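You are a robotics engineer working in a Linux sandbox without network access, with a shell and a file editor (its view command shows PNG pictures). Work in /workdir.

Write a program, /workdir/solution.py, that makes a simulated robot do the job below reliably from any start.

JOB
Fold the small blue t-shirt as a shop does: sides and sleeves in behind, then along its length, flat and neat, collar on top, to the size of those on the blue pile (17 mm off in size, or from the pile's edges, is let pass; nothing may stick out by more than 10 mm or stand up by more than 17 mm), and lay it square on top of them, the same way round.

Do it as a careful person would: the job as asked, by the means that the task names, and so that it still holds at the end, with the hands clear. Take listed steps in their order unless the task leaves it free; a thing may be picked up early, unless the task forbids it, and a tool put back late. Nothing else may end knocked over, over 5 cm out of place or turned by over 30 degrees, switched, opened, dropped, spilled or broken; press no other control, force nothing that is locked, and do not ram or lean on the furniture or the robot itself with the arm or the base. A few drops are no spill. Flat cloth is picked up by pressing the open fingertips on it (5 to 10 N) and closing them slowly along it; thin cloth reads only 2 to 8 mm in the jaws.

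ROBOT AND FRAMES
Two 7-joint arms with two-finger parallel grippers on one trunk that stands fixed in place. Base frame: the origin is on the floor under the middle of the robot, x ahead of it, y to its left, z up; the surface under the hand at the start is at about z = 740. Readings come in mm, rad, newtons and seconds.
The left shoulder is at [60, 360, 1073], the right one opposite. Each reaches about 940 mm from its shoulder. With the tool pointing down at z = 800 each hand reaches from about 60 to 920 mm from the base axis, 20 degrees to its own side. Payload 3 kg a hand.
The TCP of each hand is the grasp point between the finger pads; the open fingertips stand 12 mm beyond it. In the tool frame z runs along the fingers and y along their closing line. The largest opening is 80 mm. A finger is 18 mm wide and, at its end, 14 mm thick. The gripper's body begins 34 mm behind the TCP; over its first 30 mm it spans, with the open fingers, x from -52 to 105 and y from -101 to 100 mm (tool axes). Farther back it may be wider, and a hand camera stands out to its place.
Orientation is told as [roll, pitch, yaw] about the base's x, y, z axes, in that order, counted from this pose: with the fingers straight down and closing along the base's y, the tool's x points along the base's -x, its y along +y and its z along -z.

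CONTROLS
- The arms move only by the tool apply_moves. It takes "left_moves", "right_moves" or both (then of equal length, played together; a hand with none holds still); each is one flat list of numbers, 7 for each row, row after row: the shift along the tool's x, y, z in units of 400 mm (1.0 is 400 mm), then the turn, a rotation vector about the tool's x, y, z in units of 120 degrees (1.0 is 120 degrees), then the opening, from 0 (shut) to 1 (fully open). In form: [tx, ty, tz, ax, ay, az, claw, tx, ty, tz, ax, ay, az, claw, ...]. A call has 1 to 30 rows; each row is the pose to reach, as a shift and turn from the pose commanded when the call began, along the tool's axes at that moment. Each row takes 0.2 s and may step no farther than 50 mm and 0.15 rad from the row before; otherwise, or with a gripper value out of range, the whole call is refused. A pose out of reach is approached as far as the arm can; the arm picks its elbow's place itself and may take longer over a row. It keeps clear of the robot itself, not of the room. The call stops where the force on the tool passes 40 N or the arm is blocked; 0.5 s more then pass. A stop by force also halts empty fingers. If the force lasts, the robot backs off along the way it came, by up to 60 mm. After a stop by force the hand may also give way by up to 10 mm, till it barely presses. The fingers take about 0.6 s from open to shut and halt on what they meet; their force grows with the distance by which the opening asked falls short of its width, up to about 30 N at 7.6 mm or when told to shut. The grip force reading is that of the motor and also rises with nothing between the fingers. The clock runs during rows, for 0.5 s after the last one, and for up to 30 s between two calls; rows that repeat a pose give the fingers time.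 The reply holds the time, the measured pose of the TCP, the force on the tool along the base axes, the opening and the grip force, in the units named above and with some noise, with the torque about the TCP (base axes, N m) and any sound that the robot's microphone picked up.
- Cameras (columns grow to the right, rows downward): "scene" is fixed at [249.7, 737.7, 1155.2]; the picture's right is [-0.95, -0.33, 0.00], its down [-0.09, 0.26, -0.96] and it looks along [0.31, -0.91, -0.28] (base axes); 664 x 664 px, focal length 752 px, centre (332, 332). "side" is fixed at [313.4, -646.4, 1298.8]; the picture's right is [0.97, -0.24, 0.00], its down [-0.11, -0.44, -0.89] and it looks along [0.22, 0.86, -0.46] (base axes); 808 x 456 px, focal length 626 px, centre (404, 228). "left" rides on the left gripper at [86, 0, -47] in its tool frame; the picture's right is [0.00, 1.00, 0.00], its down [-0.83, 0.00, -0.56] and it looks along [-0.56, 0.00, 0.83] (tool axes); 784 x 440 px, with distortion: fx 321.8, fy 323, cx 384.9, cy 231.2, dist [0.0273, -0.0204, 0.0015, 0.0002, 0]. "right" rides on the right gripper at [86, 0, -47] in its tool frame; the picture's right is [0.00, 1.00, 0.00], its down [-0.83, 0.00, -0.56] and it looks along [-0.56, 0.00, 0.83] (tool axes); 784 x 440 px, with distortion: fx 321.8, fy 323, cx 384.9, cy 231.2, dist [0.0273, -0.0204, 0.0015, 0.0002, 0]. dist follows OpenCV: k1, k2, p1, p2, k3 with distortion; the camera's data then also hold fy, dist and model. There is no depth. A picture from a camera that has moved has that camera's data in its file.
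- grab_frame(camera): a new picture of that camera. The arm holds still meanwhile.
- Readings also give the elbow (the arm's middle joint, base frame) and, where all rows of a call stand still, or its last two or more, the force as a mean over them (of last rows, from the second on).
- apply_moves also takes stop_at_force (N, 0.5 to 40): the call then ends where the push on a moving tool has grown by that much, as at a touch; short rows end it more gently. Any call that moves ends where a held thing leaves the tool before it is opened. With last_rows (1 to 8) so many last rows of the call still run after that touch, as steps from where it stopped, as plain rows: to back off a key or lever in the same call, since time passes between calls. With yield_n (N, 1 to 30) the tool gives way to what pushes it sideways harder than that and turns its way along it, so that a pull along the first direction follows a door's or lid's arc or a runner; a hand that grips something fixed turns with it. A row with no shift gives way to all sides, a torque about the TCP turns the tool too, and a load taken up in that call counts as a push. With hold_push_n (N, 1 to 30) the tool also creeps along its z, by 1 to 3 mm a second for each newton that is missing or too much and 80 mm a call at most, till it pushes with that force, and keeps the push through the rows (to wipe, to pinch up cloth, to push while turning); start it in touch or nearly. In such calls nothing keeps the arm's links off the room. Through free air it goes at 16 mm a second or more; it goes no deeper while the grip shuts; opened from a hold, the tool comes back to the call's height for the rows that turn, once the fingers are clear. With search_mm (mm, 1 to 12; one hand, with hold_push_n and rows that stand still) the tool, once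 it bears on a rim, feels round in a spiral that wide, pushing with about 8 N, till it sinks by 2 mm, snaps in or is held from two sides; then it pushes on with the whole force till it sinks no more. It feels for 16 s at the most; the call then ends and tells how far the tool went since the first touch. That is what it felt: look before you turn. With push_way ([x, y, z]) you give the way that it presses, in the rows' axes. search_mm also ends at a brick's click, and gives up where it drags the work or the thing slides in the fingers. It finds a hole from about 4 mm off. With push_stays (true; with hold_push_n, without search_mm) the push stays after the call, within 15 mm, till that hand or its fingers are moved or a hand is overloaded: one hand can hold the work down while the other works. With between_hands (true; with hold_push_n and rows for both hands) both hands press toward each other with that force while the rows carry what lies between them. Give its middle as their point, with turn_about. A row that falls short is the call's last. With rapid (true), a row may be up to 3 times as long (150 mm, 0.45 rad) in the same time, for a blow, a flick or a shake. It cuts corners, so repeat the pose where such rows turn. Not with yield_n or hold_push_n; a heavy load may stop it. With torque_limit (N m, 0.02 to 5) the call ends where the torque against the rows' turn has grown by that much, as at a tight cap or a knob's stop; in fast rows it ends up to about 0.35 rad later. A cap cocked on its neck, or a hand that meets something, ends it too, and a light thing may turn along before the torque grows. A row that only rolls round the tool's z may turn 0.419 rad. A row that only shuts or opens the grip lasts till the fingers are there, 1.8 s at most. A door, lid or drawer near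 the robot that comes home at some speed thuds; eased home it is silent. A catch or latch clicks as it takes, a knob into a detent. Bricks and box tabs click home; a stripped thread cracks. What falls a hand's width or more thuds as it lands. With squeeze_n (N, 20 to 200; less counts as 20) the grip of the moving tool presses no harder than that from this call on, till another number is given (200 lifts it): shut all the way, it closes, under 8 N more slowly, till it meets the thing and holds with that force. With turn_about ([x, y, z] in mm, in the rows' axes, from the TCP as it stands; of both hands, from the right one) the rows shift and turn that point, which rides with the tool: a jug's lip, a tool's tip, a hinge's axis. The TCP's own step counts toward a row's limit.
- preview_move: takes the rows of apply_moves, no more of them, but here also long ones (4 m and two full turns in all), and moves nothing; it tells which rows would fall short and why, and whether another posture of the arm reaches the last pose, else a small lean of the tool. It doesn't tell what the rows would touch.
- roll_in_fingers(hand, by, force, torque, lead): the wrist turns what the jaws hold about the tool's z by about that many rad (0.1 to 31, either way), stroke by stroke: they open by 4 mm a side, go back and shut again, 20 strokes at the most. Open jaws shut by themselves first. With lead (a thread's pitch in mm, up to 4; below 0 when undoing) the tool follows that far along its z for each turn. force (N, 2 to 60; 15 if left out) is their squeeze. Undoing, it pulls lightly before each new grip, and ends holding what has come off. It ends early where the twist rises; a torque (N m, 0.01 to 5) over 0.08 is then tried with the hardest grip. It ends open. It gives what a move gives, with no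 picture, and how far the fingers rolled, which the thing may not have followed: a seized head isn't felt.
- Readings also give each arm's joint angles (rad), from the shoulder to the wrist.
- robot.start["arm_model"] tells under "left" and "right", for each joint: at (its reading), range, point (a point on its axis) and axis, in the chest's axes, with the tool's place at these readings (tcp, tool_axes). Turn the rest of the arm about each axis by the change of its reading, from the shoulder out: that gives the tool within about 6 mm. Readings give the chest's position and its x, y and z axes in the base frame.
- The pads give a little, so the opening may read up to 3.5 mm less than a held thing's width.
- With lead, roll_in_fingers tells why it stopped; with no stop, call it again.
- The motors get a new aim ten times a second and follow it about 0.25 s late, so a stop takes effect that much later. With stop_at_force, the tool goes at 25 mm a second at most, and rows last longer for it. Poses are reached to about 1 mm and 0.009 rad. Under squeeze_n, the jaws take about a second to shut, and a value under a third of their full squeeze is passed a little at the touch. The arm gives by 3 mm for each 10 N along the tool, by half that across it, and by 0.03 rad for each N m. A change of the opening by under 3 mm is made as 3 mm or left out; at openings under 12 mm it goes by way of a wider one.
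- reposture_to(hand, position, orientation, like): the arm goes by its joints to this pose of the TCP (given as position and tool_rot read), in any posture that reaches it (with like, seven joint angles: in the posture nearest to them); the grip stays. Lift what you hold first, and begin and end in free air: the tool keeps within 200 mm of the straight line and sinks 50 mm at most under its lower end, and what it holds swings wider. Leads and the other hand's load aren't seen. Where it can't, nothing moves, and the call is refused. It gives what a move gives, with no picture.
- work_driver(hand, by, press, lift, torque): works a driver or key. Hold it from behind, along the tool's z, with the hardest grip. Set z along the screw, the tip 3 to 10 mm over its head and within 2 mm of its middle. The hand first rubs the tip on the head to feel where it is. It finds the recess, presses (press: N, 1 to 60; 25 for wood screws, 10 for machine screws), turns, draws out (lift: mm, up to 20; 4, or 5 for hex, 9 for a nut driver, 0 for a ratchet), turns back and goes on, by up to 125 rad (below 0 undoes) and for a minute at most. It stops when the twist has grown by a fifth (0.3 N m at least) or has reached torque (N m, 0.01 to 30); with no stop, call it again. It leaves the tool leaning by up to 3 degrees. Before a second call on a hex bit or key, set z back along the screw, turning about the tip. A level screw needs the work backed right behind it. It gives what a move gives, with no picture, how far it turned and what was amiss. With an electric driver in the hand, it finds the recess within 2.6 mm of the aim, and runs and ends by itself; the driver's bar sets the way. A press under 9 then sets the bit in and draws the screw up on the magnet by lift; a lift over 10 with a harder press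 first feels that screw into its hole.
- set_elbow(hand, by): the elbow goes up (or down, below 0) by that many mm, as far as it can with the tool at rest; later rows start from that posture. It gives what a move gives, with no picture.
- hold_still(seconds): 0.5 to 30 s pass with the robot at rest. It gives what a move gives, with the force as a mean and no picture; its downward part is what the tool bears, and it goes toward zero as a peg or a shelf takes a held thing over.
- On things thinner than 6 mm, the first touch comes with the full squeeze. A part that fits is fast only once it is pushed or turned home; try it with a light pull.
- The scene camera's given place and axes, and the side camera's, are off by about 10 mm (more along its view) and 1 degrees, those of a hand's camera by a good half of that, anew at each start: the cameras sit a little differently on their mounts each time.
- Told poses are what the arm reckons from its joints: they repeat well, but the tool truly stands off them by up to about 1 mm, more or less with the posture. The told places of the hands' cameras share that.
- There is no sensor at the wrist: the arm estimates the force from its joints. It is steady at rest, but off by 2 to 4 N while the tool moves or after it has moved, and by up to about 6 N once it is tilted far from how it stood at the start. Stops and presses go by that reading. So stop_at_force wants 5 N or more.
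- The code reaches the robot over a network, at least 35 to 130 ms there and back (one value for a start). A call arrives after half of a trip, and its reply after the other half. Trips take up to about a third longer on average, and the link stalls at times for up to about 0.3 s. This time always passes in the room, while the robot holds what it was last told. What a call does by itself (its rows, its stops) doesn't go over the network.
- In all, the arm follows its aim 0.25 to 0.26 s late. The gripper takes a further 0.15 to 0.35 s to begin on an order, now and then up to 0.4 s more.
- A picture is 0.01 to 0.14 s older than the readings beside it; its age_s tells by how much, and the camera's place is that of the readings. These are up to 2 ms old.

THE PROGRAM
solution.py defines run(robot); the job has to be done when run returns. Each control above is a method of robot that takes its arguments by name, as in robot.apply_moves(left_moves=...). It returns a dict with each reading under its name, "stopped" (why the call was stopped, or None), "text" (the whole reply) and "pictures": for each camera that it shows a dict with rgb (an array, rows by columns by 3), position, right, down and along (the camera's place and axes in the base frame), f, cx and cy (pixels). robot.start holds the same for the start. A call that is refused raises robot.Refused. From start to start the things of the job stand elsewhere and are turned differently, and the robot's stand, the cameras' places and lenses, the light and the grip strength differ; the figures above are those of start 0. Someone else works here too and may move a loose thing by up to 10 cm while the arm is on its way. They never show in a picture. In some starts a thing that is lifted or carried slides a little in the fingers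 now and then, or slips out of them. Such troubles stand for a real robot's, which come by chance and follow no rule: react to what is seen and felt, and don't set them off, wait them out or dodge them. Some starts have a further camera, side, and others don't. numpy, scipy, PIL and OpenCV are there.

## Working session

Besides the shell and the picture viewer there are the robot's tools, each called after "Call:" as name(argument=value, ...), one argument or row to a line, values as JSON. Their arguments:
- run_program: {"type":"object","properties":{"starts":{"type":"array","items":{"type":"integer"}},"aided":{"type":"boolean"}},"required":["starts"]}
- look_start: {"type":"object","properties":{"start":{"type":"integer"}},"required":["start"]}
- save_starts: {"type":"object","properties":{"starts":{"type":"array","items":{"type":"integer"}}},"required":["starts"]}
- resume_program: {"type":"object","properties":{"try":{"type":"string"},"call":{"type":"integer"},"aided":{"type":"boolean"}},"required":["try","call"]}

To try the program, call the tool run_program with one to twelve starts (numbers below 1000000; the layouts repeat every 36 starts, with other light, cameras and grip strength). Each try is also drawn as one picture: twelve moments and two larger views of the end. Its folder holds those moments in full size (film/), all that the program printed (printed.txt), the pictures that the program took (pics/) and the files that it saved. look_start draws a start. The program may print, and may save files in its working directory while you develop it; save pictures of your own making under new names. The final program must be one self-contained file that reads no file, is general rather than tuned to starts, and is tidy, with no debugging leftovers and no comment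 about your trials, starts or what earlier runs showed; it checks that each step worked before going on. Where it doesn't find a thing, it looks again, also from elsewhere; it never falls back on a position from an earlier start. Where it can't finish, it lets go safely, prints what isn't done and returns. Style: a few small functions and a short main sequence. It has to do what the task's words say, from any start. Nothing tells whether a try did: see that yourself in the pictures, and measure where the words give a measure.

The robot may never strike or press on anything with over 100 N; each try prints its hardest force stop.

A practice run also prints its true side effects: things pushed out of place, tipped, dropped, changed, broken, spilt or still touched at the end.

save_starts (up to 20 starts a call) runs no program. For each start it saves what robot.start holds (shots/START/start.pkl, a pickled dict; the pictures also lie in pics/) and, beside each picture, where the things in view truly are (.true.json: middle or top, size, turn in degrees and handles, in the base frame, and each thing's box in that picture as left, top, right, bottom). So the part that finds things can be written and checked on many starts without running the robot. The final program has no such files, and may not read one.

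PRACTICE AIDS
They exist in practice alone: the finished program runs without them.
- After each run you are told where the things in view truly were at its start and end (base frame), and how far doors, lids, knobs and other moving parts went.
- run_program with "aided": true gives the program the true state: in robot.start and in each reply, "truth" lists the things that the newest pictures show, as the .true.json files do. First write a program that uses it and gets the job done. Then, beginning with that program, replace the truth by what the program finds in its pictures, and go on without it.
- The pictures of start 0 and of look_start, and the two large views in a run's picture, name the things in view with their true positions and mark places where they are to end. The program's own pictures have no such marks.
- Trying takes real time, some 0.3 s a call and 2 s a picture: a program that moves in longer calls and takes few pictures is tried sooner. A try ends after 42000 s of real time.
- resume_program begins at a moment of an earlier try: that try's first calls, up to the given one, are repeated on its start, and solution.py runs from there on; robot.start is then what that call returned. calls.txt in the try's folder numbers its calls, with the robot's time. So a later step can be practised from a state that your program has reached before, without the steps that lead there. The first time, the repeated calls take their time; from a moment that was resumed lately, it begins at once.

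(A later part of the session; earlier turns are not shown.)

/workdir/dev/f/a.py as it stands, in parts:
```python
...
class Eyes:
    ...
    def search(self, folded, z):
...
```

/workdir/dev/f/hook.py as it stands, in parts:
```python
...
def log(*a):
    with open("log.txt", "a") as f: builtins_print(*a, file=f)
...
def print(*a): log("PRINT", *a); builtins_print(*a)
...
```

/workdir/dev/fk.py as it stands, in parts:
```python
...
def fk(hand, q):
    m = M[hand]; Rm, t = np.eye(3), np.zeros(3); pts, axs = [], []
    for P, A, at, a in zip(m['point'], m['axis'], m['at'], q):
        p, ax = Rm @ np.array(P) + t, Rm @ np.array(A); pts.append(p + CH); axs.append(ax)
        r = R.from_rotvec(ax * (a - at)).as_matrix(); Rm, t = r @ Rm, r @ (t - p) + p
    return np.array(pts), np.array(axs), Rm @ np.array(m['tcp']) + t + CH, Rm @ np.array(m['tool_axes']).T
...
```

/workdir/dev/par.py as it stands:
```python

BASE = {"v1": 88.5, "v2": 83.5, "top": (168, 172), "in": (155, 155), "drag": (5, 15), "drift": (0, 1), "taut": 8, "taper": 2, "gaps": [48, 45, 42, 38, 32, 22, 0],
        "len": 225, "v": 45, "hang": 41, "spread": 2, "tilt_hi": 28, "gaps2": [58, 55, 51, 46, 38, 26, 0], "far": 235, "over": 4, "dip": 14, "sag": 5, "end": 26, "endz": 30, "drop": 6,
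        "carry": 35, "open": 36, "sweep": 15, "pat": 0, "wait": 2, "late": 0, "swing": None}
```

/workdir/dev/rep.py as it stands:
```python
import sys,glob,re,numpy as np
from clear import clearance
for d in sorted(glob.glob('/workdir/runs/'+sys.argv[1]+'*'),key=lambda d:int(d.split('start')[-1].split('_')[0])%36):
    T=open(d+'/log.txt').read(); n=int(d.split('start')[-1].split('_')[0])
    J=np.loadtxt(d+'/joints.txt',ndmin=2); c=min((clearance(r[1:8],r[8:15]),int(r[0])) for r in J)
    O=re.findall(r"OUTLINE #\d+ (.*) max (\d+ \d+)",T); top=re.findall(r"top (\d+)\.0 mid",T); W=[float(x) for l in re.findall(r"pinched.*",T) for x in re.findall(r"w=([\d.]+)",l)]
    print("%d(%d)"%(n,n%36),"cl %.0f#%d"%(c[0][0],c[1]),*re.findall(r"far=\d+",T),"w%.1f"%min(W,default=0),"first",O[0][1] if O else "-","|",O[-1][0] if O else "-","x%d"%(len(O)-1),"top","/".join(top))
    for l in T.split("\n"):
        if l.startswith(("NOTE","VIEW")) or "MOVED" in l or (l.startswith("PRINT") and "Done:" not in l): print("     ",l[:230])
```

Call:
run_program(
  starts=[612,613,615,616,618,619,620,624,626,628,629,630],
  aided=true,
)

```text
start 612: the program ran to its end; ended at 314 s after 150 calls; force stops 0; side effects: none; picture: runs/023_start612/film.png
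truly, at the start (base frame, mm): small blue t-shirt middle [561.0, 7.0, 742.0], its own corners (two of the hem, then the upper outer ends) [[288.0, 90.0, 742.0], [395.0, -225.0, 742.0], [751.0, -195.0, 743.0], [588.0, 283.0, 743.0]], the middle of its top edge [753.0, 73.0, 742.0], 100% lying open; folded blue t-shirt middle [423.0, -412.0, 771.0], turned -66.0 degrees; folded blue t-shirt middle [430.0, -405.0, 750.0], turned -69.0 degrees; price card middle [682.0, -420.0, 769.0], turned -90.0 degrees; card holder middle [684.0, -420.0, 760.0], turned -90.0 degrees
truly, at the end (base frame, mm): small blue t-shirt middle [413.0, -419.0, 793.0], its own corners (two of the hem, then the upper outer ends) [[499.0, -358.0, 786.0], [521.0, -415.0, 786.0], [431.0, -356.0, 796.0], [444.0, -413.0, 787.0]], the middle of its top edge [516.0, -369.0, 783.0], 27% lying open; price card middle [682.0, -420.0, 769.0], turned -90.0 degrees; card holder middle [684.0, -420.0, 760.0], turned -90.0 degrees; folded blue t-shirt middle [423.0, -412.0, 771.0], turned -66.0 degrees; folded blue t-shirt middle [430.0, -405.0, 750.0], turned -69.0 degrees
neaten: a move was stopped (stopped in row 29 (right hand): the arm was blocked (arm near the robot's body); the commanded pose is now the measured one)
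Done: the shirt lies folded on the pile.

start 613: the program ran to its end; ended at 284 s after 144 calls; force stops 0; side effects: none; picture: runs/023_start613/film.png
truly, at the start (base frame, mm): small blue t-shirt middle [524.0, 143.0, 742.0], its own corners (two of the hem, then the upper outer ends) [[298.0, 317.0, 742.0], [287.0, -16.0, 742.0], [630.0, -113.0, 743.0], [647.0, 391.0, 743.0]], the middle of its top edge [727.0, 136.0, 742.0], 100% lying open; price card middle [682.0, -320.0, 769.0], turned -90.0 degrees; card holder middle [684.0, -320.0, 760.0], turned -90.0 degrees; folded blue t-shirt middle [473.0, -349.0, 771.0], turned -120.0 degrees; folded blue t-shirt middle [482.0, -346.0, 750.0], turned -122.0 degrees
truly, at the end (base frame, mm): small blue t-shirt middle [457.0, -340.0, 792.0], its own corners (two of the hem, then the upper outer ends) [[555.0, -357.0, 789.0], [519.0, -429.0, 791.0], [521.0, -318.0, 796.0], [478.0, -404.0, 791.0]], the middle of its top edge [556.0, -398.0, 783.0], 28% lying open; folded blue t-shirt middle [472.0, -350.0, 771.0], turned -120.0 degrees; price card middle [682.0, -320.0, 769.0], turned -90.0 degrees; card holder middle [684.0, -320.0, 760.0], turned -90.0 degrees; folded blue t-shirt middle [481.0, -347.0, 750.0], turned -123.0 degrees
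Done: the shirt lies folded on the pile.

start 615: the program ran to its end; ended at 299 s after 149 calls; force stops 0; side effects: none; picture: runs/023_start615/film.png
truly, at the start (base frame, mm): small blue t-shirt middle [521.0, 35.0, 742.0], its own corners (two of the hem, then the upper outer ends) [[293.0, 206.0, 742.0], [286.0, -127.0, 742.0], [631.0, -220.0, 743.0], [641.0, 285.0, 743.0]], the middle of its top edge [724.0, 31.0, 742.0], 100% lying open; price card middle [682.0, -370.0, 769.0], turned -90.0 degrees; folded blue t-shirt middle [412.0, -348.0, 771.0], turned -110.0 degrees; card holder middle [684.0, -370.0, 760.0], turned -90.0 degrees; folded blue t-shirt middle [421.0, -345.0, 750.0], turned -112.0 degrees
truly, at the end (base frame, mm): small blue t-shirt middle [402.0, -337.0, 795.0], its own corners (two of the hem, then the upper outer ends) [[502.0, -332.0, 791.0], [482.0, -405.0, 792.0], [461.0, -309.0, 802.0], [437.0, -375.0, 790.0]], the middle of its top edge [505.0, -378.0, 783.0], 27% lying open; price card middle [682.0, -370.0, 769.0], turned -90.0 degrees; card holder middle [684.0, -370.0, 760.0], turned -90.0 degrees; folded blue t-shirt middle [412.0, -348.0, 771.0], turned -110.0 degrees; folded blue t-shirt middle [421.0, -345.0, 750.0], turned -112.0 degrees
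Done: the shirt lies folded on the pile.

start 616: the program ran to its end; ended at 269 s after 138 calls; force stops 0; side effects: none; picture: runs/023_start616/film.png
truly, at the start (base frame, mm): small blue t-shirt middle [560.0, 6.0, 742.0], its own corners (two of the hem, then the upper outer ends) [[312.0, 146.0, 742.0], [348.0, -185.0, 742.0], [702.0, -233.0, 743.0], [645.0, 268.0, 743.0]], the middle of its top edge [762.0, 28.0, 742.0], 100% lying open; folded blue t-shirt middle [496.0, -422.0, 771.0], turned -82.0 degrees; folded blue t-shirt middle [508.0, -411.0, 750.0], turned -85.0 degrees; price card middle [682.0, -420.0, 769.0], turned -90.0 degrees; card holder middle [684.0, -420.0, 760.0], turned -90.0 degrees
truly, at the end (base frame, mm): small blue t-shirt middle [485.0, -421.0, 796.0], its own corners (two of the hem, then the upper outer ends) [[587.0, -394.0, 785.0], [588.0, -437.0, 797.0], [505.0, -357.0, 807.0], [542.0, -467.0, 796.0]], the middle of its top edge [589.0, -398.0, 794.0], 25% lying open; price card middle [682.0, -420.0, 769.0], turned -90.0 degrees; folded blue t-shirt middle [496.0, -422.0, 771.0], turned -82.0 degrees; card holder middle [684.0, -420.0, 760.0], turned -90.0 degrees; folded blue t-shirt middle [508.0, -411.0, 750.0], turned -85.0 degrees
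Done: the shirt lies folded on the pile.

start 618: the program ran to its end; ended at 285 s after 146 calls; force stops 0; side effects: none; picture: runs/023_start618/film.png
truly, at the start (base frame, mm): small blue t-shirt middle [515.0, -31.0, 742.0], its own corners (two of the hem, then the upper outer ends) [[276.0, 125.0, 742.0], [291.0, -207.0, 742.0], [641.0, -277.0, 743.0], [618.0, 227.0, 743.0]], the middle of its top edge [718.0, -21.0, 742.0], 100% lying open; folded blue t-shirt middle [386.0, -425.0, 771.0], turned -87.0 degrees; folded blue t-shirt middle [397.0, -419.0, 750.0], turned -89.0 degrees; price card middle [682.0, -420.0, 769.0], turned -90.0 degrees; card holder middle [684.0, -420.0, 760.0], turned -90.0 degrees
truly, at the end (base frame, mm): small blue t-shirt middle [374.0, -426.0, 795.0], its own corners (two of the hem, then the upper outer ends) [[471.0, -382.0, 786.0], [466.0, -441.0, 796.0], [418.0, -369.0, 801.0], [408.0, -461.0, 793.0]], the middle of its top edge [483.0, -417.0, 783.0], 27% lying open; price card middle [682.0, -420.0, 769.0], turned -90.0 degrees; card holder middle [684.0, -420.0, 760.0], turned -90.0 degrees; folded blue t-shirt middle [386.0, -425.0, 771.0], turned -87.0 degrees; folded blue t-shirt middle [397.0, -419.0, 750.0], turned -89.0 degrees
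Done: the shirt lies folded on the pile.

start 619: the program ran to its end; ended at 323 s after 149 calls; force stops 0; side effects: none; picture: runs/023_start619/film.png
truly, at the start (base frame, mm): small blue t-shirt middle [539.0, 54.0, 742.0], its own corners (two of the hem, then the upper outer ends) [[285.0, 184.0, 742.0], [335.0, -145.0, 742.0], [690.0, -178.0, 743.0], [615.0, 321.0, 743.0]], the middle of its top edge [740.0, 85.0, 742.0], 100% lying open; folded blue t-shirt middle [390.0, -429.0, 771.0], turned -93.0 degrees; price card middle [682.0, -420.0, 769.0], turned -90.0 degrees; folded blue t-shirt middle [400.0, -429.0, 750.0], turned -96.0 degrees; card holder middle [684.0, -420.0, 760.0], turned -90.0 degrees
truly, at the end (base frame, mm): small blue t-shirt middle [380.0, -428.0, 793.0], its own corners (two of the hem, then the upper outer ends) [[467.0, -406.0, 789.0], [480.0, -483.0, 789.0], [433.0, -395.0, 801.0], [433.0, -466.0, 788.0]], the middle of its top edge [492.0, -433.0, 783.0], 28% lying open; price card middle [682.0, -420.0, 769.0], turned -90.0 degrees; card holder middle [684.0, -420.0, 760.0], turned -90.0 degrees; folded blue t-shirt middle [390.0, -431.0, 771.0], turned -93.0 degrees; folded blue t-shirt middle [400.0, -431.0, 750.0], turned -96.0 degrees
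Done: the shirt lies folded on the pile.

start 620: the program ran to its end; ended at 283 s after 140 calls; force stops 0; side effects: none; picture: runs/023_start620/film.png
truly, at the start (base frame, mm): small blue t-shirt middle [525.0, 53.0, 742.0], its own corners (two of the hem, then the upper outer ends) [[292.0, 218.0, 742.0], [295.0, -115.0, 742.0], [642.0, -198.0, 743.0], [638.0, 307.0, 743.0]], the middle of its top edge [728.0, 55.0, 742.0], 100% lying open; folded blue t-shirt middle [472.0, -475.0, 771.0], turned -75.0 degrees; folded blue t-shirt middle [482.0, -463.0, 750.0], turned -77.0 degrees; price card middle [682.0, -420.0, 769.0], turned -90.0 degrees; card holder middle [684.0, -420.0, 760.0], turned -90.0 degrees
truly, at the end (base frame, mm): small blue t-shirt middle [458.0, -477.0, 798.0], its own corners (two of the hem, then the upper outer ends) [[553.0, -447.0, 790.0], [581.0, -478.0, 793.0], [473.0, -415.0, 808.0], [475.0, -443.0, 812.0]], the middle of its top edge [561.0, -452.0, 803.0], 24% lying open; price card middle [682.0, -420.0, 769.0], turned -90.0 degrees; folded blue t-shirt middle [472.0, -475.0, 771.0], turned -75.0 degrees; card holder middle [684.0, -420.0, 760.0], turned -90.0 degrees; folded blue t-shirt middle [482.0, -463.0, 750.0], turned -77.0 degrees
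Done: the shirt lies folded on the pile.

start 624: the program ran to its end; ended at 322 s after 167 calls; force stops 0; side effects: none; picture: runs/023_start624/film.png
truly, at the start (base frame, mm): small blue t-shirt middle [519.0, 111.0, 742.0], its own corners (two of the hem, then the upper outer ends) [[264.0, 239.0, 742.0], [317.0, -90.0, 742.0], [672.0, -120.0, 742.0], [592.0, 378.0, 743.0]], the middle of its top edge [719.0, 143.0, 742.0], 100% lying open; folded blue t-shirt middle [473.0, -371.0, 771.0], turned -99.0 degrees; folded blue t-shirt middle [483.0, -373.0, 750.0], turned -102.0 degrees; price card middle [682.0, -320.0, 769.0], turned -90.0 degrees; card holder middle [684.0, -320.0, 760.0], turned -90.0 degrees
truly, at the end (base frame, mm): small blue t-shirt middle [519.0, 126.0, 761.0], its own corners (two of the hem, then the upper outer ends) [[509.0, 103.0, 742.0], [505.0, 5.0, 751.0], [536.0, 172.0, 746.0], [528.0, 107.0, 741.0]], the middle of its top edge [562.0, 114.0, 742.0], 20% lying open; folded blue t-shirt middle [473.0, -371.0, 771.0], turned -99.0 degrees; price card middle [682.0, -320.0, 769.0], turned -90.0 degrees; folded blue t-shirt middle [483.0, -373.0, 750.0], turned -102.0 degrees; card holder middle [684.0, -320.0, 760.0], turned -90.0 degrees
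fold_onto: the pile does not stay in its place
fold_onto: the spread shirt is not to be seen
fold_onto: the spread shirt is not to be seen
Not done: the shirt does not lie neatly folded on the pile, as the spread shirt is not to be seen.

start 626: the program ran to its end; ended at 261 s after 138 calls; force stops 0; side effects: none; picture: runs/023_start626/film.png
truly, at the start (base frame, mm): small blue t-shirt middle [577.0, -82.0, 742.0], its own corners (two of the hem, then the upper outer ends) [[338.0, 72.0, 742.0], [354.0, -260.0, 742.0], [704.0, -329.0, 743.0], [679.0, 175.0, 743.0]], the middle of its top edge [780.0, -72.0, 742.0], 100% lying open; folded blue t-shirt middle [497.0, -461.0, 771.0], turned -107.0 degrees; folded blue t-shirt middle [507.0, -460.0, 750.0], turned -109.0 degrees; price card middle [732.0, -470.0, 769.0], turned -90.0 degrees; card holder middle [734.0, -470.0, 760.0], turned -90.0 degrees
truly, at the end (base frame, mm): small blue t-shirt middle [475.0, -451.0, 798.0], its own corners (two of the hem, then the upper outer ends) [[575.0, -450.0, 786.0], [568.0, -488.0, 789.0], [539.0, -416.0, 811.0], [489.0, -511.0, 793.0]], the middle of its top edge [556.0, -455.0, 787.0], 23% lying open; folded blue t-shirt middle [497.0, -461.0, 771.0], turned -107.0 degrees; price card middle [732.0, -470.0, 769.0], turned -90.0 degrees; folded blue t-shirt middle [507.0, -460.0, 750.0], turned -109.0 degrees; card holder middle [734.0, -470.0, 760.0], turned -90.0 degrees
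Done: the shirt lies folded on the pile.

start 628: the program ran to its end; ended at 268 s after 147 calls; force stops 0; side effects: none; picture: runs/023_start628/film.png
truly, at the start (base frame, mm): small blue t-shirt middle [490.0, -21.0, 742.0], its own corners (two of the hem, then the upper outer ends) [[243.0, 121.0, 742.0], [277.0, -211.0, 742.0], [630.0, -260.0, 743.0], [578.0, 241.0, 742.0]], the middle of its top edge [692.0, 0.0, 742.0], 100% lying open; folded blue t-shirt middle [491.0, -398.0, 771.0], turned -61.0 degrees; folded blue t-shirt middle [497.0, -393.0, 750.0], turned -64.0 degrees; price card middle [682.0, -420.0, 769.0], turned -90.0 degrees; card holder middle [684.0, -420.0, 760.0], turned -90.0 degrees
truly, at the end (base frame, mm): small blue t-shirt middle [481.0, -401.0, 794.0], its own corners (two of the hem, then the upper outer ends) [[560.0, -341.0, 789.0], [615.0, -403.0, 795.0], [479.0, -341.0, 803.0], [542.0, -418.0, 789.0]], the middle of its top edge [570.0, -349.0, 787.0], 27% lying open; price card middle [682.0, -420.0, 769.0], turned -90.0 degrees; folded blue t-shirt middle [491.0, -398.0, 771.0], turned -61.0 degrees; card holder middle [684.0, -420.0, 760.0], turned -90.0 degrees; folded blue t-shirt middle [497.0, -393.0, 750.0], turned -64.0 degrees
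Done: the shirt lies folded on the pile.

start 629: the program ran to its end; ended at 334 s after 156 calls; force stops 0; side effects: none; picture: runs/023_start629/film.png
truly, at the start (base frame, mm): small blue t-shirt middle [537.0, 48.0, 742.0], its own corners (two of the hem, then the upper outer ends) [[275.0, 160.0, 742.0], [347.0, -165.0, 742.0], [703.0, -174.0, 743.0], [595.0, 319.0, 743.0]], the middle of its top edge [735.0, 91.0, 742.0], 100% lying open; price card middle [682.0, -420.0, 769.0], turned -90.0 degrees; card holder middle [684.0, -420.0, 760.0], turned -90.0 degrees; folded blue t-shirt middle [424.0, -377.0, 771.0], turned -68.0 degrees; folded blue t-shirt middle [432.0, -370.0, 750.0], turned -71.0 degrees
truly, at the end (base frame, mm): small blue t-shirt middle [413.0, -379.0, 794.0], its own corners (two of the hem, then the upper outer ends) [[496.0, -314.0, 789.0], [528.0, -391.0, 795.0], [430.0, -328.0, 796.0], [477.0, -386.0, 786.0]], the middle of its top edge [512.0, -333.0, 786.0], 27% lying open; price card middle [682.0, -420.0, 769.0], turned -90.0 degrees; card holder middle [684.0, -420.0, 760.0], turned -90.0 degrees; folded blue t-shirt middle [424.0, -377.0, 771.0], turned -68.0 degrees; folded blue t-shirt middle [432.0, -370.0, 750.0], turned -71.0 degrees
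Done: the shirt lies folded on the pile.

start 630: the program ran to its end; ended at 284 s after 144 calls; force stops 0; side effects: none; picture: runs/023_start630/film.png
truly, at the start (base frame, mm): small blue t-shirt middle [556.0, 42.0, 742.0], its own corners (two of the hem, then the upper outer ends) [[300.0, 167.0, 742.0], [356.0, -161.0, 742.0], [712.0, -187.0, 743.0], [627.0, 310.0, 743.0]], the middle of its top edge [756.0, 77.0, 742.0], 100% lying open; folded blue t-shirt middle [458.0, -326.0, 771.0], turned -105.0 degrees; folded blue t-shirt middle [468.0, -326.0, 750.0], turned -108.0 degrees; price card middle [682.0, -370.0, 769.0], turned -90.0 degrees; card holder middle [684.0, -370.0, 760.0], turned -90.0 degrees
truly, at the end (base frame, mm): small blue t-shirt middle [452.0, -322.0, 793.0], its own corners (two of the hem, then the upper outer ends) [[546.0, -324.0, 791.0], [526.0, -403.0, 792.0], [506.0, -295.0, 795.0], [489.0, -338.0, 790.0]], the middle of its top edge [559.0, -355.0, 783.0], 28% lying open; price card middle [682.0, -370.0, 769.0], turned -90.0 degrees; card holder middle [684.0, -370.0, 760.0], turned -90.0 degrees; folded blue t-shirt middle [458.0, -326.0, 771.0], turned -105.0 degrees; folded blue t-shirt middle [468.0, -326.0, 750.0], turned -108.0 degrees
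Done: the shirt lies folded on the pile.
```

```bash
cd /workdir/dev; python3 rep.py 023 2>&1 | cut -c1-220; grep -h PILEZ ../runs/023*/log.txt | tr '\n' ' '; echo; grep -h "^LAG" ../runs/023*/log.txt | awk '{print $3,$4}' | sort | uniq -c; cut -c1-220 ../runs/023_start624/log.txt
```

```text
612(0) cl 48#115 far=237 w3.1 first 88 98 | L 88 88 88 87 86 R 91 93 95 96 95 near -118 far 115 x2 top 26/26/26
      NOTE #118 apply_moves ["stopped in row 29 (right hand): the arm was blocked (arm near the robot's body); the commanded pose is now the measured one"]
      PRINT neaten: a move was stopped (stopped in row 29 (right hand): the arm was blocked (arm near the robot's body); the commanded pose is now the measured one)
613(1) cl 34#105 far=239 w3.6 first 98 101 | L 92 89 93 95 93 R 90 91 97 98 99 near -126 far 109 x2 top 29/30/30
615(3) cl 59#109 far=229 w4.2 first 101 88 | L 85 88 91 93 93 R 82 82 88 88 86 near -115 far 108 x2 top 34/38/39
616(4) cl 55#106 far=225 w3.5 first 89 83 | L 33 81 85 87 88 R 79 80 81 83 83 near -110 far 107 x1 top 32/32
618(6) cl 63#115 far=231 w3.6 first 90 96 | L 85 86 89 90 88 R 85 87 90 93 90 near -113 far 110 x2 top 34/34/34
619(7) cl 42#107 far=237 w3.2 first 101 104 | L 90 91 94 96 96 R 89 93 97 97 96 near -118 far 114 x2 top 31/32/32
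620(8) cl 61#108 far=222 w3.9 first 84 82 | L 84 78 77 77 77 R 79 79 81 82 81 near -108 far 102 x1 top 40/40
624(12) cl 42#113 w4.2 first - | - x-1 top 
      VIEW #3 cut [ 525. -110.  744.] 650
      VIEW #41 cut [ 525. -110.  746.] 650
      FOLLOW #117 MOVED best 182 here 111 else 182 at 6 -114 4
      FOLLOW #120 MOVED best 274 here 44 else 274 at 0 93 6
      FOLLOW #123 MOVED best 204 here 141 else 204 at 108 111 0
      PRINT fold_onto: the pile does not stay in its place
      VIEW #134 none [507. 126. 746.] 380.0
      VIEW #137 none [ 525. -110.  746.] 650
      VIEW #140 none [ 500. -400.  746.] 650
      VIEW #143 none [520. 250. 746.] 650
      VIEW #146 none [ 400. -100.  746.] 650
      PRINT fold_onto: the spread shirt is not to be seen
      VIEW #153 none [507. 126. 746.] 380.0
      VIEW #156 none [ 525. -110.  746.] 650
      VIEW #159 none [ 500. -400.  746.] 650
      VIEW #162 none [520. 250. 746.] 650
      VIEW #165 none [ 400. -100.  746.] 650
      PRINT fold_onto: the spread shirt is not to be seen
      PRINT Not done: the shirt does not lie neatly folded on the pile, as the spread shirt is not to be seen.
626(14) cl 94#62 far=166 w4.2 first 86 85 | L 88 81 83 81 79 R 85 83 83 82 82 near -117 far 99 x1 top 43/43
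628(16) cl 72#122 far=228 w3.9 first 94 91 | L 84 86 90 95 92 R 86 88 89 90 89 near -111 far 106 x1 top 30/30
      VIEW #3 cut [ 525. -110.  744.] 650
      VIEW #43 cut [ 525. -110.  746.] 650
629(17) cl 43#117 far=228 w3.7 first 99 94 | L 82 86 90 94 91 R 88 87 89 90 90 near -112 far 108 x2 top 32/32/32
      VIEW #3 cut [ 525. -110.  744.] 650
      VIEW #41 cut [ 525. -110.  746.] 650
      VIEW #99 cut [536.  -2. 746.] 600.0
630(18) cl 52#108 far=235 w3.5 first 96 102 | L 90 90 90 94 95 R 83 87 91 95 93 near -114 far 117 x2 top 30/30/30
PILEZ 771.6 PILEZ 769.6 PILEZ 782.7 PILEZ 787.3 PILEZ 781.6 PILEZ 770.0 PILEZ 795.4 PILEZ 797.8 PILEZ 789.7 PILEZ 784.7 PILEZ 783.6 PILEZ 770.8 
     16 carry fold_onto
     24 carry fold_side
     12 find_pile new
     46 pinch new
      9 succeeds look
     20 succeeds park
      3 succeeds withdraw
start 624
VIEW #3 cut [ 525. -110.  744.] 650
LAG #7 succeeds park {} {'left': [-0.6, 2.0, 1.5]}
calib right [-5.2, -3.8, -3.3, -0.5, 0.5, 0.3] [571.6, 119.2, 744.4]
LAG #22 succeeds park {} {'right': [3.2, -0.3, 1.7]}
calib left [1.4, -2.9, -2.5, -0.0, -0.6, 0.2] [572.3, 118.7, 746.2]
VIEW #41 cut [ 525. -110.  746.] 650
SEE #50 o=[ 425. -361.  774.] yaw=-8.6 u=[-63 156] v=[-93 87] L [82. 84. 86. 86. 86.] R [87. 88. 90. 92. 91.]
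LAG #53 find_pile new {'rest': 24, 'hold_push_n': 7} {'right': [0.2, -0.1, -24.6]}
SEE #57 o=[ 428. -363.  798.] yaw=-9.1 u=[-59 146] v=[-86 82] L [76. 78. 81. 81. 82.] R [82. 83. 83. 85. 85.]
PILEZ 797.8
SEE #60 o=[573. 119. 746.] yaw=9.1 u=[-284 159] v=[-255 255] L [164. 163. 163. 238. 148.] R [163. 163. 162. 238. 146.]
REPOSTURE left [-0.64, 0.78, 0.99, 1.84, -0.8, 0.98, 0.87]
FOLLOW #66 same best 604 here 604 else 460 at -3 3 0
LAG #68 pinch new {'rest': 6, 'hold_push_n': 7} {'left': [0.4, -0.4, -5.4], 'right': [-0.3, 0.5, -6.5]}
pinched  #69 t=128 rt=236 | l [677. 218. 756.] w=5.0 | r [299. 156. 754.] w=4.5
LAG #70 carry fold_side {'step': 30} {'left': [-1.5, 0.3, -2.8], 'right': [-0.1, 0.3, -1.4]}
SEE #77 o=[566. 149. 746.] yaw=10.4 u=[-284 154] v=[-247 74] L [71. 72. 73. 73. 72.] R [143. 149. 152. 228. 146.]
SEE #80 o=[566. 150. 746.] yaw=10.1 u=[-283 154] v=[-248 74] L [68. 70. 72. 72. 72.] R [145. 151. 154. 228. 150.]
REPOSTURE left [-0.36, 0.94, 1.0, 1.6, -0.87, 1.09, 1.04]
FOLLOW #86 same best 623 here 623 else 419 at 0 3 0
LAG #88 pinch new {'rest': 6, 'hold_push_n': 7} {'left': [0.1, 0.0, -5.6], 'right': [-0.3, 0.2, -5.3]}
pinched  #89 t=164 rt=379 | l [686. 111. 756.] w=4.5 | r [319.  48. 755.] w=4.2
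LAG #90 carry fold_side {'step': 30} {'left': [-1.4, 1.5, -3.3], 'right': [-0.3, 0.9, -3.6]}
SEE #97 o=[572. 145. 746.] yaw=8.6 u=[-288 153] v=[-93 74] L [71. 72. 73. 72. 72.] R [86. 85. 86. 88. 91.]
REPOSTURE left [-0.2, 0.05, -0.0, 2.11, 0.0, 0.98, -0.2]
SEE #101 o=[ 428. -363.  798.] yaw=-9.2 u=[-59 145] v=[-85 82] L [76. 78. 80. 81. 82.] R [81. 82. 83. 85. 84.]
SEE #104 o=[572. 142. 746.] yaw=8.1 u=[-293 156] v=[-92 77] L [72. 75. 77. 75. 76.] R [86. 84. 87. 88. 91.]
LAG #106 pinch new {} {'right': [3.2, 1.1, 0.2]}
REPOSTURE right [-0.18, 0.73, 0.93, 1.98, -0.48, 0.56, -0.74]
FOLLOW #110 same best 475 here 465 else 472 at 18 3 0
LAG #112 pinch new {'rest': 6, 'hold_push_n': 7} {'left': [-0.2, -2.3, -6.5], 'right': [-0.6, 2.6, -7.1]}
pinched  #113 t=217 rt=601 | l [513. 175. 760.] w=8.0 | r [525.  85. 758.] w=6.5
LAG #114 carry fold_onto {'step': 30} {'left': [1.5, -0.5, -2.0], 'right': [1.0, 0.4, -4.1]}
FOLLOW #117 MOVED best 182 here 111 else 182 at 6 -114 4
FOLLOW #120 MOVED best 274 here 44 else 274 at 0 93 6
FOLLOW #123 MOVED best 204 here 141 else 204 at 108 111 0
PRINT fold_onto: the pile does not stay in its place
LAG #124 succeeds withdraw {'step': 25} {'left': [-0.4, -1.4, 3.5], 'right': [0.4, 0.1, 4.2]}
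LAG #125 succeeds withdraw {'rest': 2} {'left': [0.4, 0.1, 2.9], 'right': [0.6, 0.8, 2.3]}
LAG #126 succeeds withdraw {'step': 25} {'left': [-1.6, -0.2, -7.2], 'right': [-0.2, -0.4, -4.9]}
REPOSTURE right [-0.23, 0.05, 0.03, 2.11, -0.01, 0.98, -0.2]
SEE #131 o=[ 428. -363.  798.] yaw=-9.2 u=[-59 146] v=[-85 82] L [76. 79. 80. 81. 82.] R [82. 82. 84. 85. 84.]
VIEW #134 none [507. 126. 746.] 380.0
VIEW #137 none [ 525. -110.  746.] 650
VIEW #140 none [ 500. -400.  746.] 650
VIEW #143 none [520. 250. 746.] 650
VIEW #146 none [ 400. -100.  746.] 650
PRINT fold_onto: the spread shirt is not to be seen
SEE #150 o=[ 428. -363.  798.] yaw=-8.8 u=[-59 145] v=[-86 82] L [77. 79. 80. 81. 81.] R [81. 82. 84. 86. 85.]
VIEW #153 none [507. 126. 746.] 380.0
VIEW #156 none [ 525. -110.  746.] 650
VIEW #159 none [ 500. -400.  746.] 650
VIEW #162 none [520. 250. 746.] 650
VIEW #165 none [ 400. -100.  746.] 650
PRINT fold_onto: the spread shirt is not to be seen
PRINT Not done: the shirt does not lie neatly folded on the pile, as the spread shirt is not to be seen.
end      #167 t=322 rt=1156 | l [ 600.  469. 1030.] w=79.8 | r [ 600. -470. 1030.] w=80.0
```

```bash
cd /workdir/dev; cut -c1-200 ../runs/023_start612/log.txt | tail -32; awk '$1>=106 && $1<=126' ../runs/023_start612/joints.txt; grep -h FOLLOW ../runs/02[123]*/log.txt | awk '{print $7/$5, $5, $7, $9, $11,$12,$13}' | sort -n | head -12
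```

```text
LAG #91 succeeds look {'rest': 2} {'right': [2.8, -1.3, 1.1]}
SEE #92 o=[609.  53. 746.] yaw=18.8 u=[-287 153] v=[-91 85] L [83. 80. 79. 82. 83.] R [89. 91. 91. 91. 89.]
SEE #95 o=[ 379. -430.  772.] yaw=24.1 u=[-64 157] v=[-93 89] L [83. 86. 88. 88. 88.] R [87. 89. 91. 93. 91.]
REPOSTURE right [-0.17, 0.06, -0.03, 2.11, 0.0, 0.98, -0.2]
SEE #99 o=[607.  51. 746.] yaw=18.6 u=[-291 157] v=[-93 86] L [85. 81. 80. 83. 85.] R [90. 92. 92. 92. 88.]
REPOSTURE right [-0.44, 0.69, 1.0, 2.07, -0.37, 0.64, -1.17]
FOLLOW #105 same best 572 here 572 else 431 at 0 0 0
LAG #107 pinch new {'rest': 6, 'hold_push_n': 7} {'left': [0.3, -1.8, -4.6], 'right': [0.0, 3.4, -6.6]}
pinched  #108 t=210 rt=701 | l [528.  68. 759.] w=7.0 | r [557. -20. 758.] w=7.8
LAG #109 carry fold_onto {'step': 30} {'left': [1.2, -0.4, -2.6], 'right': [-0.5, -0.8, -3.9]}
FOLLOW #112 same best 490 here 490 else 296 at 0 0 -2
laid far=237 #113 t=220 rt=881 | l [ 325. -401.  821.] w=7.0 | r [ 367. -494.  821.] w=7.3
let go   #116 t=230 rt=1048 | l [ 398. -367.  971.] w=36.1 | r [ 440. -460.  970.] w=36.4
PILE [422.5, -412.3, 771.6] 177.8 x 219.6 yaw 24.1
LAG #117 succeeds park {} {'left': [-3.1, 1.6, -3.8]}
NOTE #118 apply_moves ["stopped in row 29 (right hand): the arm was blocked (arm near the robot's body); the commanded pose is now the measured one"]
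PRINT neaten: a move was stopped (stopped in row 29 (right hand): the arm was blocked (arm near the robot's body); the commanded pose is now the measured one)
REPOSTURE right [-0.22, 0.05, 0.02, 2.11, -0.0, 0.98, -0.2]
patted   #126 t=275 rt=1417 | l [ 600.  470. 1030.] w=78.0 | r [ 346. -370.  906.] w=0.0
SEE #129 o=[ 382. -429.  792.] yaw=22.8 u=[-74 159] v=[-98 89] L [85. 86. 87. 88. 88.] R [93. 93. 94. 97. 96.]
OUTLINE #129 L 88 88 87 87 87 R 92 92 95 98 98 near -118 far 115 max 88 98
ONPILE  own 92,18 89,-43 31,48 19,-9 box -104,84 -108,-86 89,-96 94,85 top 26.0 mid 11.0
PUSHED #131 [[59, -98]]
SEE #134 o=[ 382. -429.  792.] yaw=23.2 u=[-74 159] v=[-97 88] L [85. 85. 87. 88. 87.] R [93. 93. 95. 96. 94.]
OUTLINE #134 L 88 88 88 88 86 R 91 92 95 97 95 near -118 far 115 max 88 97
ONPILE  own 92,18 89,-43 31,48 19,-9 box -104,84 -108,-86 89,-96 94,85 top 26.0 mid 11.0
SEE #137 o=[ 382. -429.  792.] yaw=23.5 u=[-74 159] v=[-97 87] L [85. 85. 86. 87. 86.] R [93. 93. 95. 97. 95.]
OUTLINE #137 L 88 88 88 87 86 R 91 93 95 96 95 near -118 far 115 max 88 96
ONPILE  own 92,18 89,-43 31,48 19,-9 box -104,84 -108,-86 89,-96 94,85 top 26.0 mid 11.0
PRINT Done: the shirt lies folded on the pile.
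REPOSTURE right [-0.04, 0.06, -0.17, 2.11, 0.02, 0.98, -0.21]
end      #150 t=314 rt=1447 | l [ 600.  469. 1030.] w=78.0 | r [ 600. -471. 1030.] w=80.1
106 0.152 0.611 0.414 2.302 0.487 0.017 -1.265 -0.248 0.899 0.749 2.014 -0.511 0.45 -1.147
107 0.157 0.627 0.41 2.293 0.485 0.009 -1.264 -0.229 0.913 0.733 2.0 -0.517 0.442 -1.141
108 0.155 0.63 0.412 2.292 0.478 0.007 -1.265 -0.229 0.915 0.737 1.998 -0.515 0.447 -1.145
109 0.035 -0.052 0.485 2.372 0.7 0.543 -1.272 -0.73 0.6 1.333 2.046 -0.138 0.831 -1.278
110 0.737 0.698 0.304 1.374 -0.148 0.618 -0.131 -1.588 0.735 1.546 2.08 -0.295 1.279 -1.85
113 1.127 0.997 0.143 1.3 -0.283 0.508 0.264 -2.04 0.648 1.325 2.702 -0.716 0.754 -2.009
114 1.14 1.014 0.147 1.283 -0.279 0.518 0.269 -2.051 0.644 1.299 2.714 -0.735 0.742 -2.026
115 1.164 0.927 0.154 1.302 -0.276 0.59 0.29 -2.391 0.661 1.632 2.766 -0.641 0.899 -2.1
116 0.972 0.75 0.22 1.34 -0.204 0.724 0.087 -2.176 0.675 1.836 2.515 -0.408 1.107 -1.957
117 0.089 0.052 -0.298 2.129 0.024 0.963 -0.22 -2.176 0.675 1.836 2.515 -0.408 1.107 -1.955
118 0.089 0.052 -0.298 2.129 0.024 0.963 -0.222 -2.049 0.166 1.454 2.929 -0.7 0.262 -0.335
119 0.089 0.052 -0.298 2.129 0.024 0.963 -0.22 -2.606 0.918 2.082 2.868 -0.906 1.075 -0.161
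120 0.091 0.056 -0.295 2.114 0.016 0.976 -0.209 -1.587 0.389 1.477 2.096 -0.449 1.052 0.113
121 0.093 0.056 -0.295 2.114 0.014 0.976 -0.209 -0.223 0.054 0.023 2.11 -0.003 0.983 -0.201
122 0.089 0.054 -0.297 2.115 0.024 0.974 -0.216 -0.223 0.054 0.023 2.11 -0.003 0.983 -0.201
123 0.089 0.052 -0.295 2.117 0.023 0.972 -0.216 -0.042 0.035 -0.335 2.82 0.038 0.286 -0.833
124 0.087 0.052 -0.295 2.117 0.023 0.972 -0.22 0.195 0.122 -0.307 2.861 0.232 0.162 -0.761
125 0.086 0.054 -0.291 2.115 0.023 0.972 -0.218 0.672 0.08 -0.553 2.955 0.363 0.12 -0.66
126 0.086 0.054 -0.291 2.115 0.023 0.974 -0.22 0.513 -0.485 -0.611 2.944 -0.478 0.824 -0.077
0.160584 274 44 274 0 93 6
0.60989 182 111 182 6 -114 4
0.691176 204 141 204 108 111 0
0.908297 229 208 219 15 -6 -2
0.97551 245 239 138 -3 6 -6
0.978947 475 465 472 18 3 0
0.997126 348 347 261 12 3 2
1 150 150 111 0 3 -2
1 179 179 130 0 0 2
1 212 212 160 -3 3 -2
1 213 213 159 3 -9 4
1 314 314 165 0 0 -2
```

```bash
cd /workdir/dev; grep -h "^LAG" ../runs/023*/log.txt | grep -v hold_push | grep -v park | cut -c1-150 | sort -k3,4 | awk 'NR%2==0' | head -50; cat clear.py; cat fk.py
```

```text
LAG #106 carry fold_onto {'step': 30} {'left': [0.6, -1.1, -2.6], 'right': [0.2, -0.9, -4.6]}
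LAG #107 carry fold_onto {'step': 35} {'left': [-1.0, -1.0, 2.4], 'right': [1.8, -0.2, -0.1]}
LAG #109 carry fold_onto {'step': 30} {'left': [0.8, -0.9, -2.9], 'right': [0.7, -0.8, -4.3]}
LAG #109 carry fold_onto {'step': 30} {'left': [1.3, -1.3, -3.2], 'right': [0.8, -0.2, -2.3]}
LAG #110 carry fold_onto {'step': 35} {'left': [-1.3, -0.2, -2.7], 'right': [-1.5, -0.6, -1.5]}
LAG #111 carry fold_onto {'step': 30} {'left': [0.2, 0.9, -3.8], 'right': [0.5, 1.8, -3.1]}
LAG #114 carry fold_onto {'step': 30} {'left': [1.5, -0.5, -2.0], 'right': [1.0, 0.4, -4.1]}
LAG #118 carry fold_onto {'step': 30} {'left': [0.5, 1.1, -2.9], 'right': [1.1, 0.7, -3.0]}
LAG #62 carry fold_side {'step': 30} {'left': [0.2, -0.3, -3.4], 'right': [0.4, -1.6, -4.7]}
LAG #64 carry fold_side {'step': 30} {'left': [-1.0, 0.9, -2.4], 'right': [0.5, -0.5, -2.0]}
LAG #64 carry fold_side {'step': 30} {'left': [0.1, -0.5, -4.7], 'right': [-0.2, 0.6, -1.2]}
LAG #66 carry fold_side {'step': 30} {'left': [-0.3, -0.6, -4.1], 'right': [1.1, 0.5, -2.1]}
LAG #70 carry fold_side {'step': 30} {'left': [-1.3, -0.3, -3.6], 'right': [-0.9, -1.6, -3.2]}
LAG #72 carry fold_side {'step': 30} {'left': [-1.2, 0.0, -4.6], 'right': [-0.5, -0.4, -1.2]}
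LAG #82 carry fold_side {'step': 30} {'left': [0.9, 2.3, -4.6], 'right': [-0.9, 0.9, -4.9]}
LAG #85 carry fold_side {'step': 30} {'left': [-0.2, 1.4, -3.9], 'right': [-0.2, 0.9, -2.7]}
LAG #85 carry fold_side {'step': 30} {'left': [-0.9, -0.3, -3.5], 'right': [-0.3, -0.2, -3.0]}
LAG #87 carry fold_side {'step': 30} {'left': [-0.2, 0.9, -3.7], 'right': [0.9, 0.2, -3.4]}
LAG #90 carry fold_side {'step': 30} {'left': [-1.4, 1.5, -3.3], 'right': [-0.3, 0.9, -3.6]}
LAG #93 carry fold_side {'step': 30} {'left': [0.3, 0.7, -2.7], 'right': [-0.0, 1.3, -2.8]}
LAG #106 pinch new {} {'right': [3.2, 1.1, 0.2]}
LAG #56 pinch new {} {'left': [0.1, 0.0, -0.7], 'right': [3.7, 0.3, -3.6]}
LAG #58 pinch new {} {'left': [-0.1, -0.1, 0.1], 'right': [2.7, 2.0, 1.7]}
LAG #76 pinch new {} {'right': [-0.8, 0.2, -0.3], 'left': [2.7, -0.7, -1.0]}
LAG #79 pinch new {} {'right': [-0.1, 0.1, -0.2], 'left': [2.0, -0.2, -2.9]}
LAG #42 succeeds look {'rest': 2} {'right': [-1.1, -2.0, 1.4]}
LAG #51 succeeds look {'rest': 2} {'left': [-2.8, 1.8, 1.3]}
LAG #53 succeeds look {'rest': 2} {'left': [2.6, 0.6, 2.2]}
LAG #91 succeeds look {'rest': 2} {'right': [2.8, -1.3, 1.1]}
LAG #124 succeeds withdraw {'step': 25} {'left': [-0.4, -1.4, 3.5], 'right': [0.4, 0.1, 4.2]}
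LAG #126 succeeds withdraw {'step': 25} {'left': [-1.6, -0.2, -7.2], 'right': [-0.2, -0.4, -4.9]}
import numpy as np, sys
exec(open('core.py').read()); exec(open('acts4.py').read()); exec(open('par.py').read())
from fk import fk, M
np.set_printoptions(precision=2, suppress=True, linewidth=200)
def spheres(hand, q):
    p, a, t, r = fk(hand, q)
    w = p[5]; f = a[4] * np.sign(a[4] @ (p[3] - w)); y = -SIDE[hand] * a[5]
    z7 = a[6] * np.sign(a[6] @ (p[6] - t))
    S = [(w + 82 * y, 48), (w + 78 * y + 70 * f, 36), (w + 65 * y + 140 * f, 36), (w + 20 * y + 220 * f, 62), (w + 300 * f, 62), (p[3], 85), (w, 58),
         (p[6] + 107 * z7, 50), (p[6] + 150 * z7, 45), (p[6] + 50 * z7, 48)]
    return S
def clearance(ql, qr):
    A, B = spheres("left", ql), spheres("right", qr)
    return min((np.linalg.norm(a - b) - ra - rb, i, j) for i, (a, ra) in enumerate(A) for j, (b, rb) in enumerate(B))
def ik(hand, pose, q0, fix=None):
    q = np.array(q0, float)
    for _ in range(60):
        p, a, t, r = fk(hand, q)
        e = np.r_[pose[0] - t, 300 * Rotation.from_matrix(pose[1] @ r.T).as_rotvec()]
        if np.linalg.norm(e) < 0.3: break
        J = np.array([np.r_[np.cross(ax, t - pt), 300 * ax] for pt, ax in zip(p, a)]).T
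        if fix is not None: J[:, fix] = 0
        d = J.T @ np.linalg.solve(J @ J.T + 25 * np.eye(6), e)
        q += d * min(1, 0.2 / abs(d).max())
    return q
if __name__ == "__main__":
    print("contact", clearance([0.02,0.54,0.52,2.42,0.38,0.01,-1.23], [0.4,0.61,0.23,2.09,0.55,0.4,-1.77]))
    print("down", clearance([0.03, 0.46, 0.52, 2.44, 0.51, 0.05, -1.32], [0.28, 0.57, 0.34, 2.12, 0.41, 0.41, -1.67]))
    print("lift1", clearance([0.0, 0.27, 0.55, 2.48, 0.52, 0.2, -1.27], [0.27, 0.43, 0.34, 2.15, 0.4, 0.52, -1.61]))
    print("lift2", clearance([-0.11, -0.17, 0.61, 2.46, 0.81, 0.62, -1.41], [0.14, 0.13, 0.41, 2.11, 0.57, 0.86, -1.67]))
    print("over", clearance([0.52, 0.71, 0.52, 1.4, -0.06, 0.7, -0.63], [-0.22, -0.08, 0.01, 2.31, 0.54, 1.12, -2.12]))
    print("lay", clearance([0.69, 0.71, 0.4, 1.64, -0.15, 0.54, -0.43], [-0.2, -0.16, 0.03, 2.74, 0.54, 0.72, -2.24]))
    print("down2", clearance([1.59, 0.74, -1.0, 2.32, 1.62, 0.75, -1.93], [-0.25, 0.79, 0.8, 2.12, -0.46, 0.43, -1.06]))
    print("down3", clearance([1.7, 0.88, -1.12, 2.32, 1.7, 0.89, -1.92], [-0.44, 0.98, 0.98, 2.08, -0.86, 0.56, -0.81]))
    for mid, yaw in (((513, 42, 748), 16.), ((513, 110, 748), 17.), ((500, 143, 748), 5.), ((570, -80, 748), 0.), ((470, -20, 748), 5.)):
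        mid = np.array(mid, float); print(mid, yaw)
        G = {h: at_tips(mid + SIDE[h] * 45 * heading(yaw + 90), carried(yaw, h, 20, 0)) for h in HANDS}
        Q = {}
        for h, q in (("left", [0.03, 0.46, 0.52, 2.44, 0.51, 0.05, -1.32]), ("right", [0.28, 0.57, 0.34, 2.12, 0.41, 0.41, -1.67])):
            Q[h] = []
            for j3 in (0.0, 0.3, 0.5, 0.7, 0.9, 1.1):
                q = np.array(q); 
                for x in np.linspace(q[2], j3, 6): q[2] = x; q = ik(h, G[h], q, 2)
                Q[h].append(q.copy())
            if mid[1] == 42: print(np.array(Q[h]))
        print(np.array([[clearance(a, b)[0] for b in Q["right"]] for a in Q["left"]]).round())
import pickle, numpy as np
from scipy.spatial.transform import Rotation as R
S = pickle.load(open('/workdir/shots/0/start.pkl','rb')); M = S['arm_model']; CH = np.array([0,0,1073.])
def fk(hand, q):
    m = M[hand]; Rm, t = np.eye(3), np.zeros(3); pts, axs = [], []
    for P, A, at, a in zip(m['point'], m['axis'], m['at'], q):
        p, ax = Rm @ np.array(P) + t, Rm @ np.array(A); pts.append(p + CH); axs.append(ax)
        r = R.from_rotvec(ax * (a - at)).as_matrix(); Rm, t = r @ Rm, r @ (t - p) + p
    return np.array(pts), np.array(axs), Rm @ np.array(m['tcp']) + t + CH, Rm @ np.array(m['tool_axes']).T
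if __name__ == "__main__":
    np.set_printoptions(precision=2, suppress=True, linewidth=200)
    for h, q in (("left",[0.02,0.54,0.52,2.42,0.38,0.01,-1.23]),("right",[0.4,0.61,0.23,2.09,0.55,0.4,-1.77])):
        p, a, t, r = fk(h, q); print(h, "\n", p[3:].round(), "\n", a[3:], t.round(), r)
```

```bash
cd /workdir/dev; python3 - <<'E'
import glob,re,numpy as np
from fk import fk,M
np.set_printoptions(precision=2,suppress=True,linewidth=200)
print(np.array(M['right']['range']).T)
for d in sorted(glob.glob('/workdir/runs/02[123]*'),key=lambda d:(int(d.split('start')[-1])%36,d)):
    T=open(d+'/log.txt').read(); m=re.search(r"laid far=\d+ #(\d+)",T)
    if not m: continue
    n=int(m.group(1)); J=np.loadtxt(d+'/joints.txt'); r=J[J[:,0]==n+2][0]
    p,a,t,_=fk('right',r[8:]); print(d[-12:],int(d.split('start')[-1])%36,r[8:],'elbow',p[3].round(),'wrist',p[5].round(), round(np.linalg.norm(p[5]-p[1])))
E
```

```text
[[-2.86 -1.73 -2.86  0.1  -2.86 -0.58 -3.65]
 [ 2.86  1.73  2.86  3.04  2.86  3.12  2.08]]
022_start576 0 [-2.38  0.71  1.61  2.76 -0.7   0.92 -2.06] elbow [ -29. -561. 1315.] wrist [ 280. -567. 1073.] 302
023_start612 0 [-2.39  0.66  1.63  2.77 -0.64  0.9  -2.1 ] elbow [ -23. -550. 1326.] wrist [ 280. -564. 1076.] 300
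021_start541 1 [-2.28  0.53  1.93  3.02 -0.2   0.49 -1.09] elbow [  30. -514. 1360.] wrist [ 269. -418. 1063.] 217
023_start613 1 [-2.2   0.61  1.77  3.   -0.43  0.52 -0.95] elbow [  28. -543. 1342.] wrist [ 270. -432. 1054.] 223
022_start578 2 [-2.16  1.31  1.52  2.64 -1.12  1.3  -1.56] elbow [ -41. -661. 1152.] wrist [ 330. -566. 1063.] 340
021_start543 3 [-2.38  0.67  1.83  3.   -0.4   0.85 -1.17] elbow [ -15. -541. 1334.] wrist [ 260. -459. 1066.] 223
023_start615 3 [-2.44  0.7   1.89  3.02 -0.39  0.88 -1.15] elbow [ -31. -539. 1331.] wrist [ 256. -459. 1075.] 219
021_start544 4 [-2.21  0.56  1.57  2.73 -0.45  0.72 -1.9 ] elbow [  26. -543. 1341.] wrist [ 312. -546. 1072.] 313
023_start616 4 [-2.25  0.61  1.63  2.71 -0.5   0.79 -1.84] elbow [  11. -550. 1334.] wrist [ 314. -548. 1085.] 317
022_start581 5 [-2.38  0.67  1.71  2.87 -0.62  0.75 -1.76] elbow [ -18. -549. 1328.] wrist [ 276. -515. 1070.] 266
021_start546 6 [-2.81  0.76  1.83  2.98 -0.72  0.9  -1.8 ] elbow [-105. -502. 1317.] wrist [ 203. -540. 1076.] 229
023_start618 6 [-2.81  0.78  1.85  2.98 -0.7   0.92 -1.81] elbow [-110. -501. 1313.] wrist [ 204. -541. 1082.] 232
022_start583 7 [-2.78  0.67  1.86  2.99 -0.62  0.88 -1.7 ] elbow [ -79. -498. 1335.] wrist [ 213. -531. 1074.] 229
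023_start619 7 [-2.77  0.64  1.88  2.98 -0.58  0.87 -1.71] elbow [ -70. -495. 1341.] wrist [ 216. -530. 1074.] 231
022_start584 8 [-2.25  0.84  1.47  2.57 -0.74  1.02 -1.94] elbow [ -27. -599. 1278.] wrist [ 306. -623. 1071.] 360
023_start620 8 [-2.27  0.83  1.55  2.56 -0.69  1.06 -1.94] elbow [ -29. -593. 1284.] wrist [ 314. -622. 1094.] 366
021_start549 9 [-2.13  0.58  1.4   2.55 -0.36  0.89 -2.12] elbow [  29. -560. 1329.] wrist [ 323. -616. 1075.] 367
022_start585 9 [-2.23  1.17  1.46  2.49 -0.91  1.21 -1.73] elbow [ -55. -643. 1189.] wrist [ 315. -650. 1059.] 387
021_start550 10 [-2.5   0.66  1.9   2.99 -0.54  0.86 -1.54] elbow [ -31. -526. 1339.] wrist [ 256. -475. 1076.] 227
022_start586 10 [-2.5   0.67  1.9   3.   -0.54  0.87 -1.55] elbow [ -34. -527. 1338.] wrist [ 255. -474. 1077.] 226
021_start551 11 [-2.5   0.63  1.92  3.   -0.49  0.75 -1.52] elbow [ -26. -520. 1345.] wrist [ 255. -471. 1074.] 224
022_start587 11 [-2.46  0.63  1.88  2.98 -0.48  0.8  -1.5 ] elbow [ -18. -525. 1344.] wrist [ 262. -473. 1074.] 232
021_start552 12 [-2.43  0.56  1.87  2.98 -0.43  0.55 -1.48] elbow [  -0. -517. 1353.] wrist [ 263. -468. 1066.] 230
022_start589 13 [-2.71  0.74  1.86  2.99 -0.65  0.96 -1.61] elbow [ -84. -514. 1323.] wrist [ 224. -520. 1078.] 229
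021_start554 14 [-2.4   0.53  1.69  2.88 -0.43  0.52 -1.55] elbow [   3. -523. 1350.] wrist [ 267. -523. 1059.] 264
022_start590 14 [-2.38  1.11  1.51  2.81 -1.12  0.93 -1.09] elbow [ -89. -617. 1210.] wrist [ 265. -560. 1049.] 288
023_start626 14 [-2.39  1.09  1.57  2.79 -1.05  0.94 -1.11] elbow [ -88. -612. 1219.] wrist [ 270. -562. 1066.] 292
022_start591 15 [-2.31  0.89  1.59  2.88 -0.92  0.78 -1.31] elbow [ -44. -595. 1274.] wrist [ 273. -517. 1056.] 265
021_start556 16 [-2.01  0.68  1.46  2.57 -0.62  0.94 -2.07] elbow [  46. -582. 1312.] wrist [ 361. -562. 1079.] 362
023_start628 16 [-2.04  1.22  1.53  2.5  -1.02  1.31 -1.77] elbow [  -2. -662. 1180.] wrist [ 370. -586. 1079.] 383
021_start557 17 [-2.4   0.69  1.69  2.83 -0.65  0.87 -1.99] elbow [ -28. -550. 1324.] wrist [ 276. -536. 1075.] 278
023_start629 17 [-2.42  0.72  1.73  2.83 -0.65  0.91 -1.96] elbow [ -34. -552. 1320.] wrist [ 280. -534. 1085.] 281
022_start594 18 [-2.28  0.62  1.85  3.   -0.45  0.62 -1.17] elbow [  13. -538. 1343.] wrist [ 270. -435. 1065.] 223
023_start630 18 [-2.26  0.61  1.83  3.01 -0.46  0.6  -1.16] elbow [  17. -537. 1345.] wrist [ 268. -433. 1060.] 221
021_start559 19 [-2.72  0.65  1.89  3.   -0.49  0.76 -1.37] elbow [ -64. -502. 1340.] wrist [ 223. -514. 1072.] 224
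```

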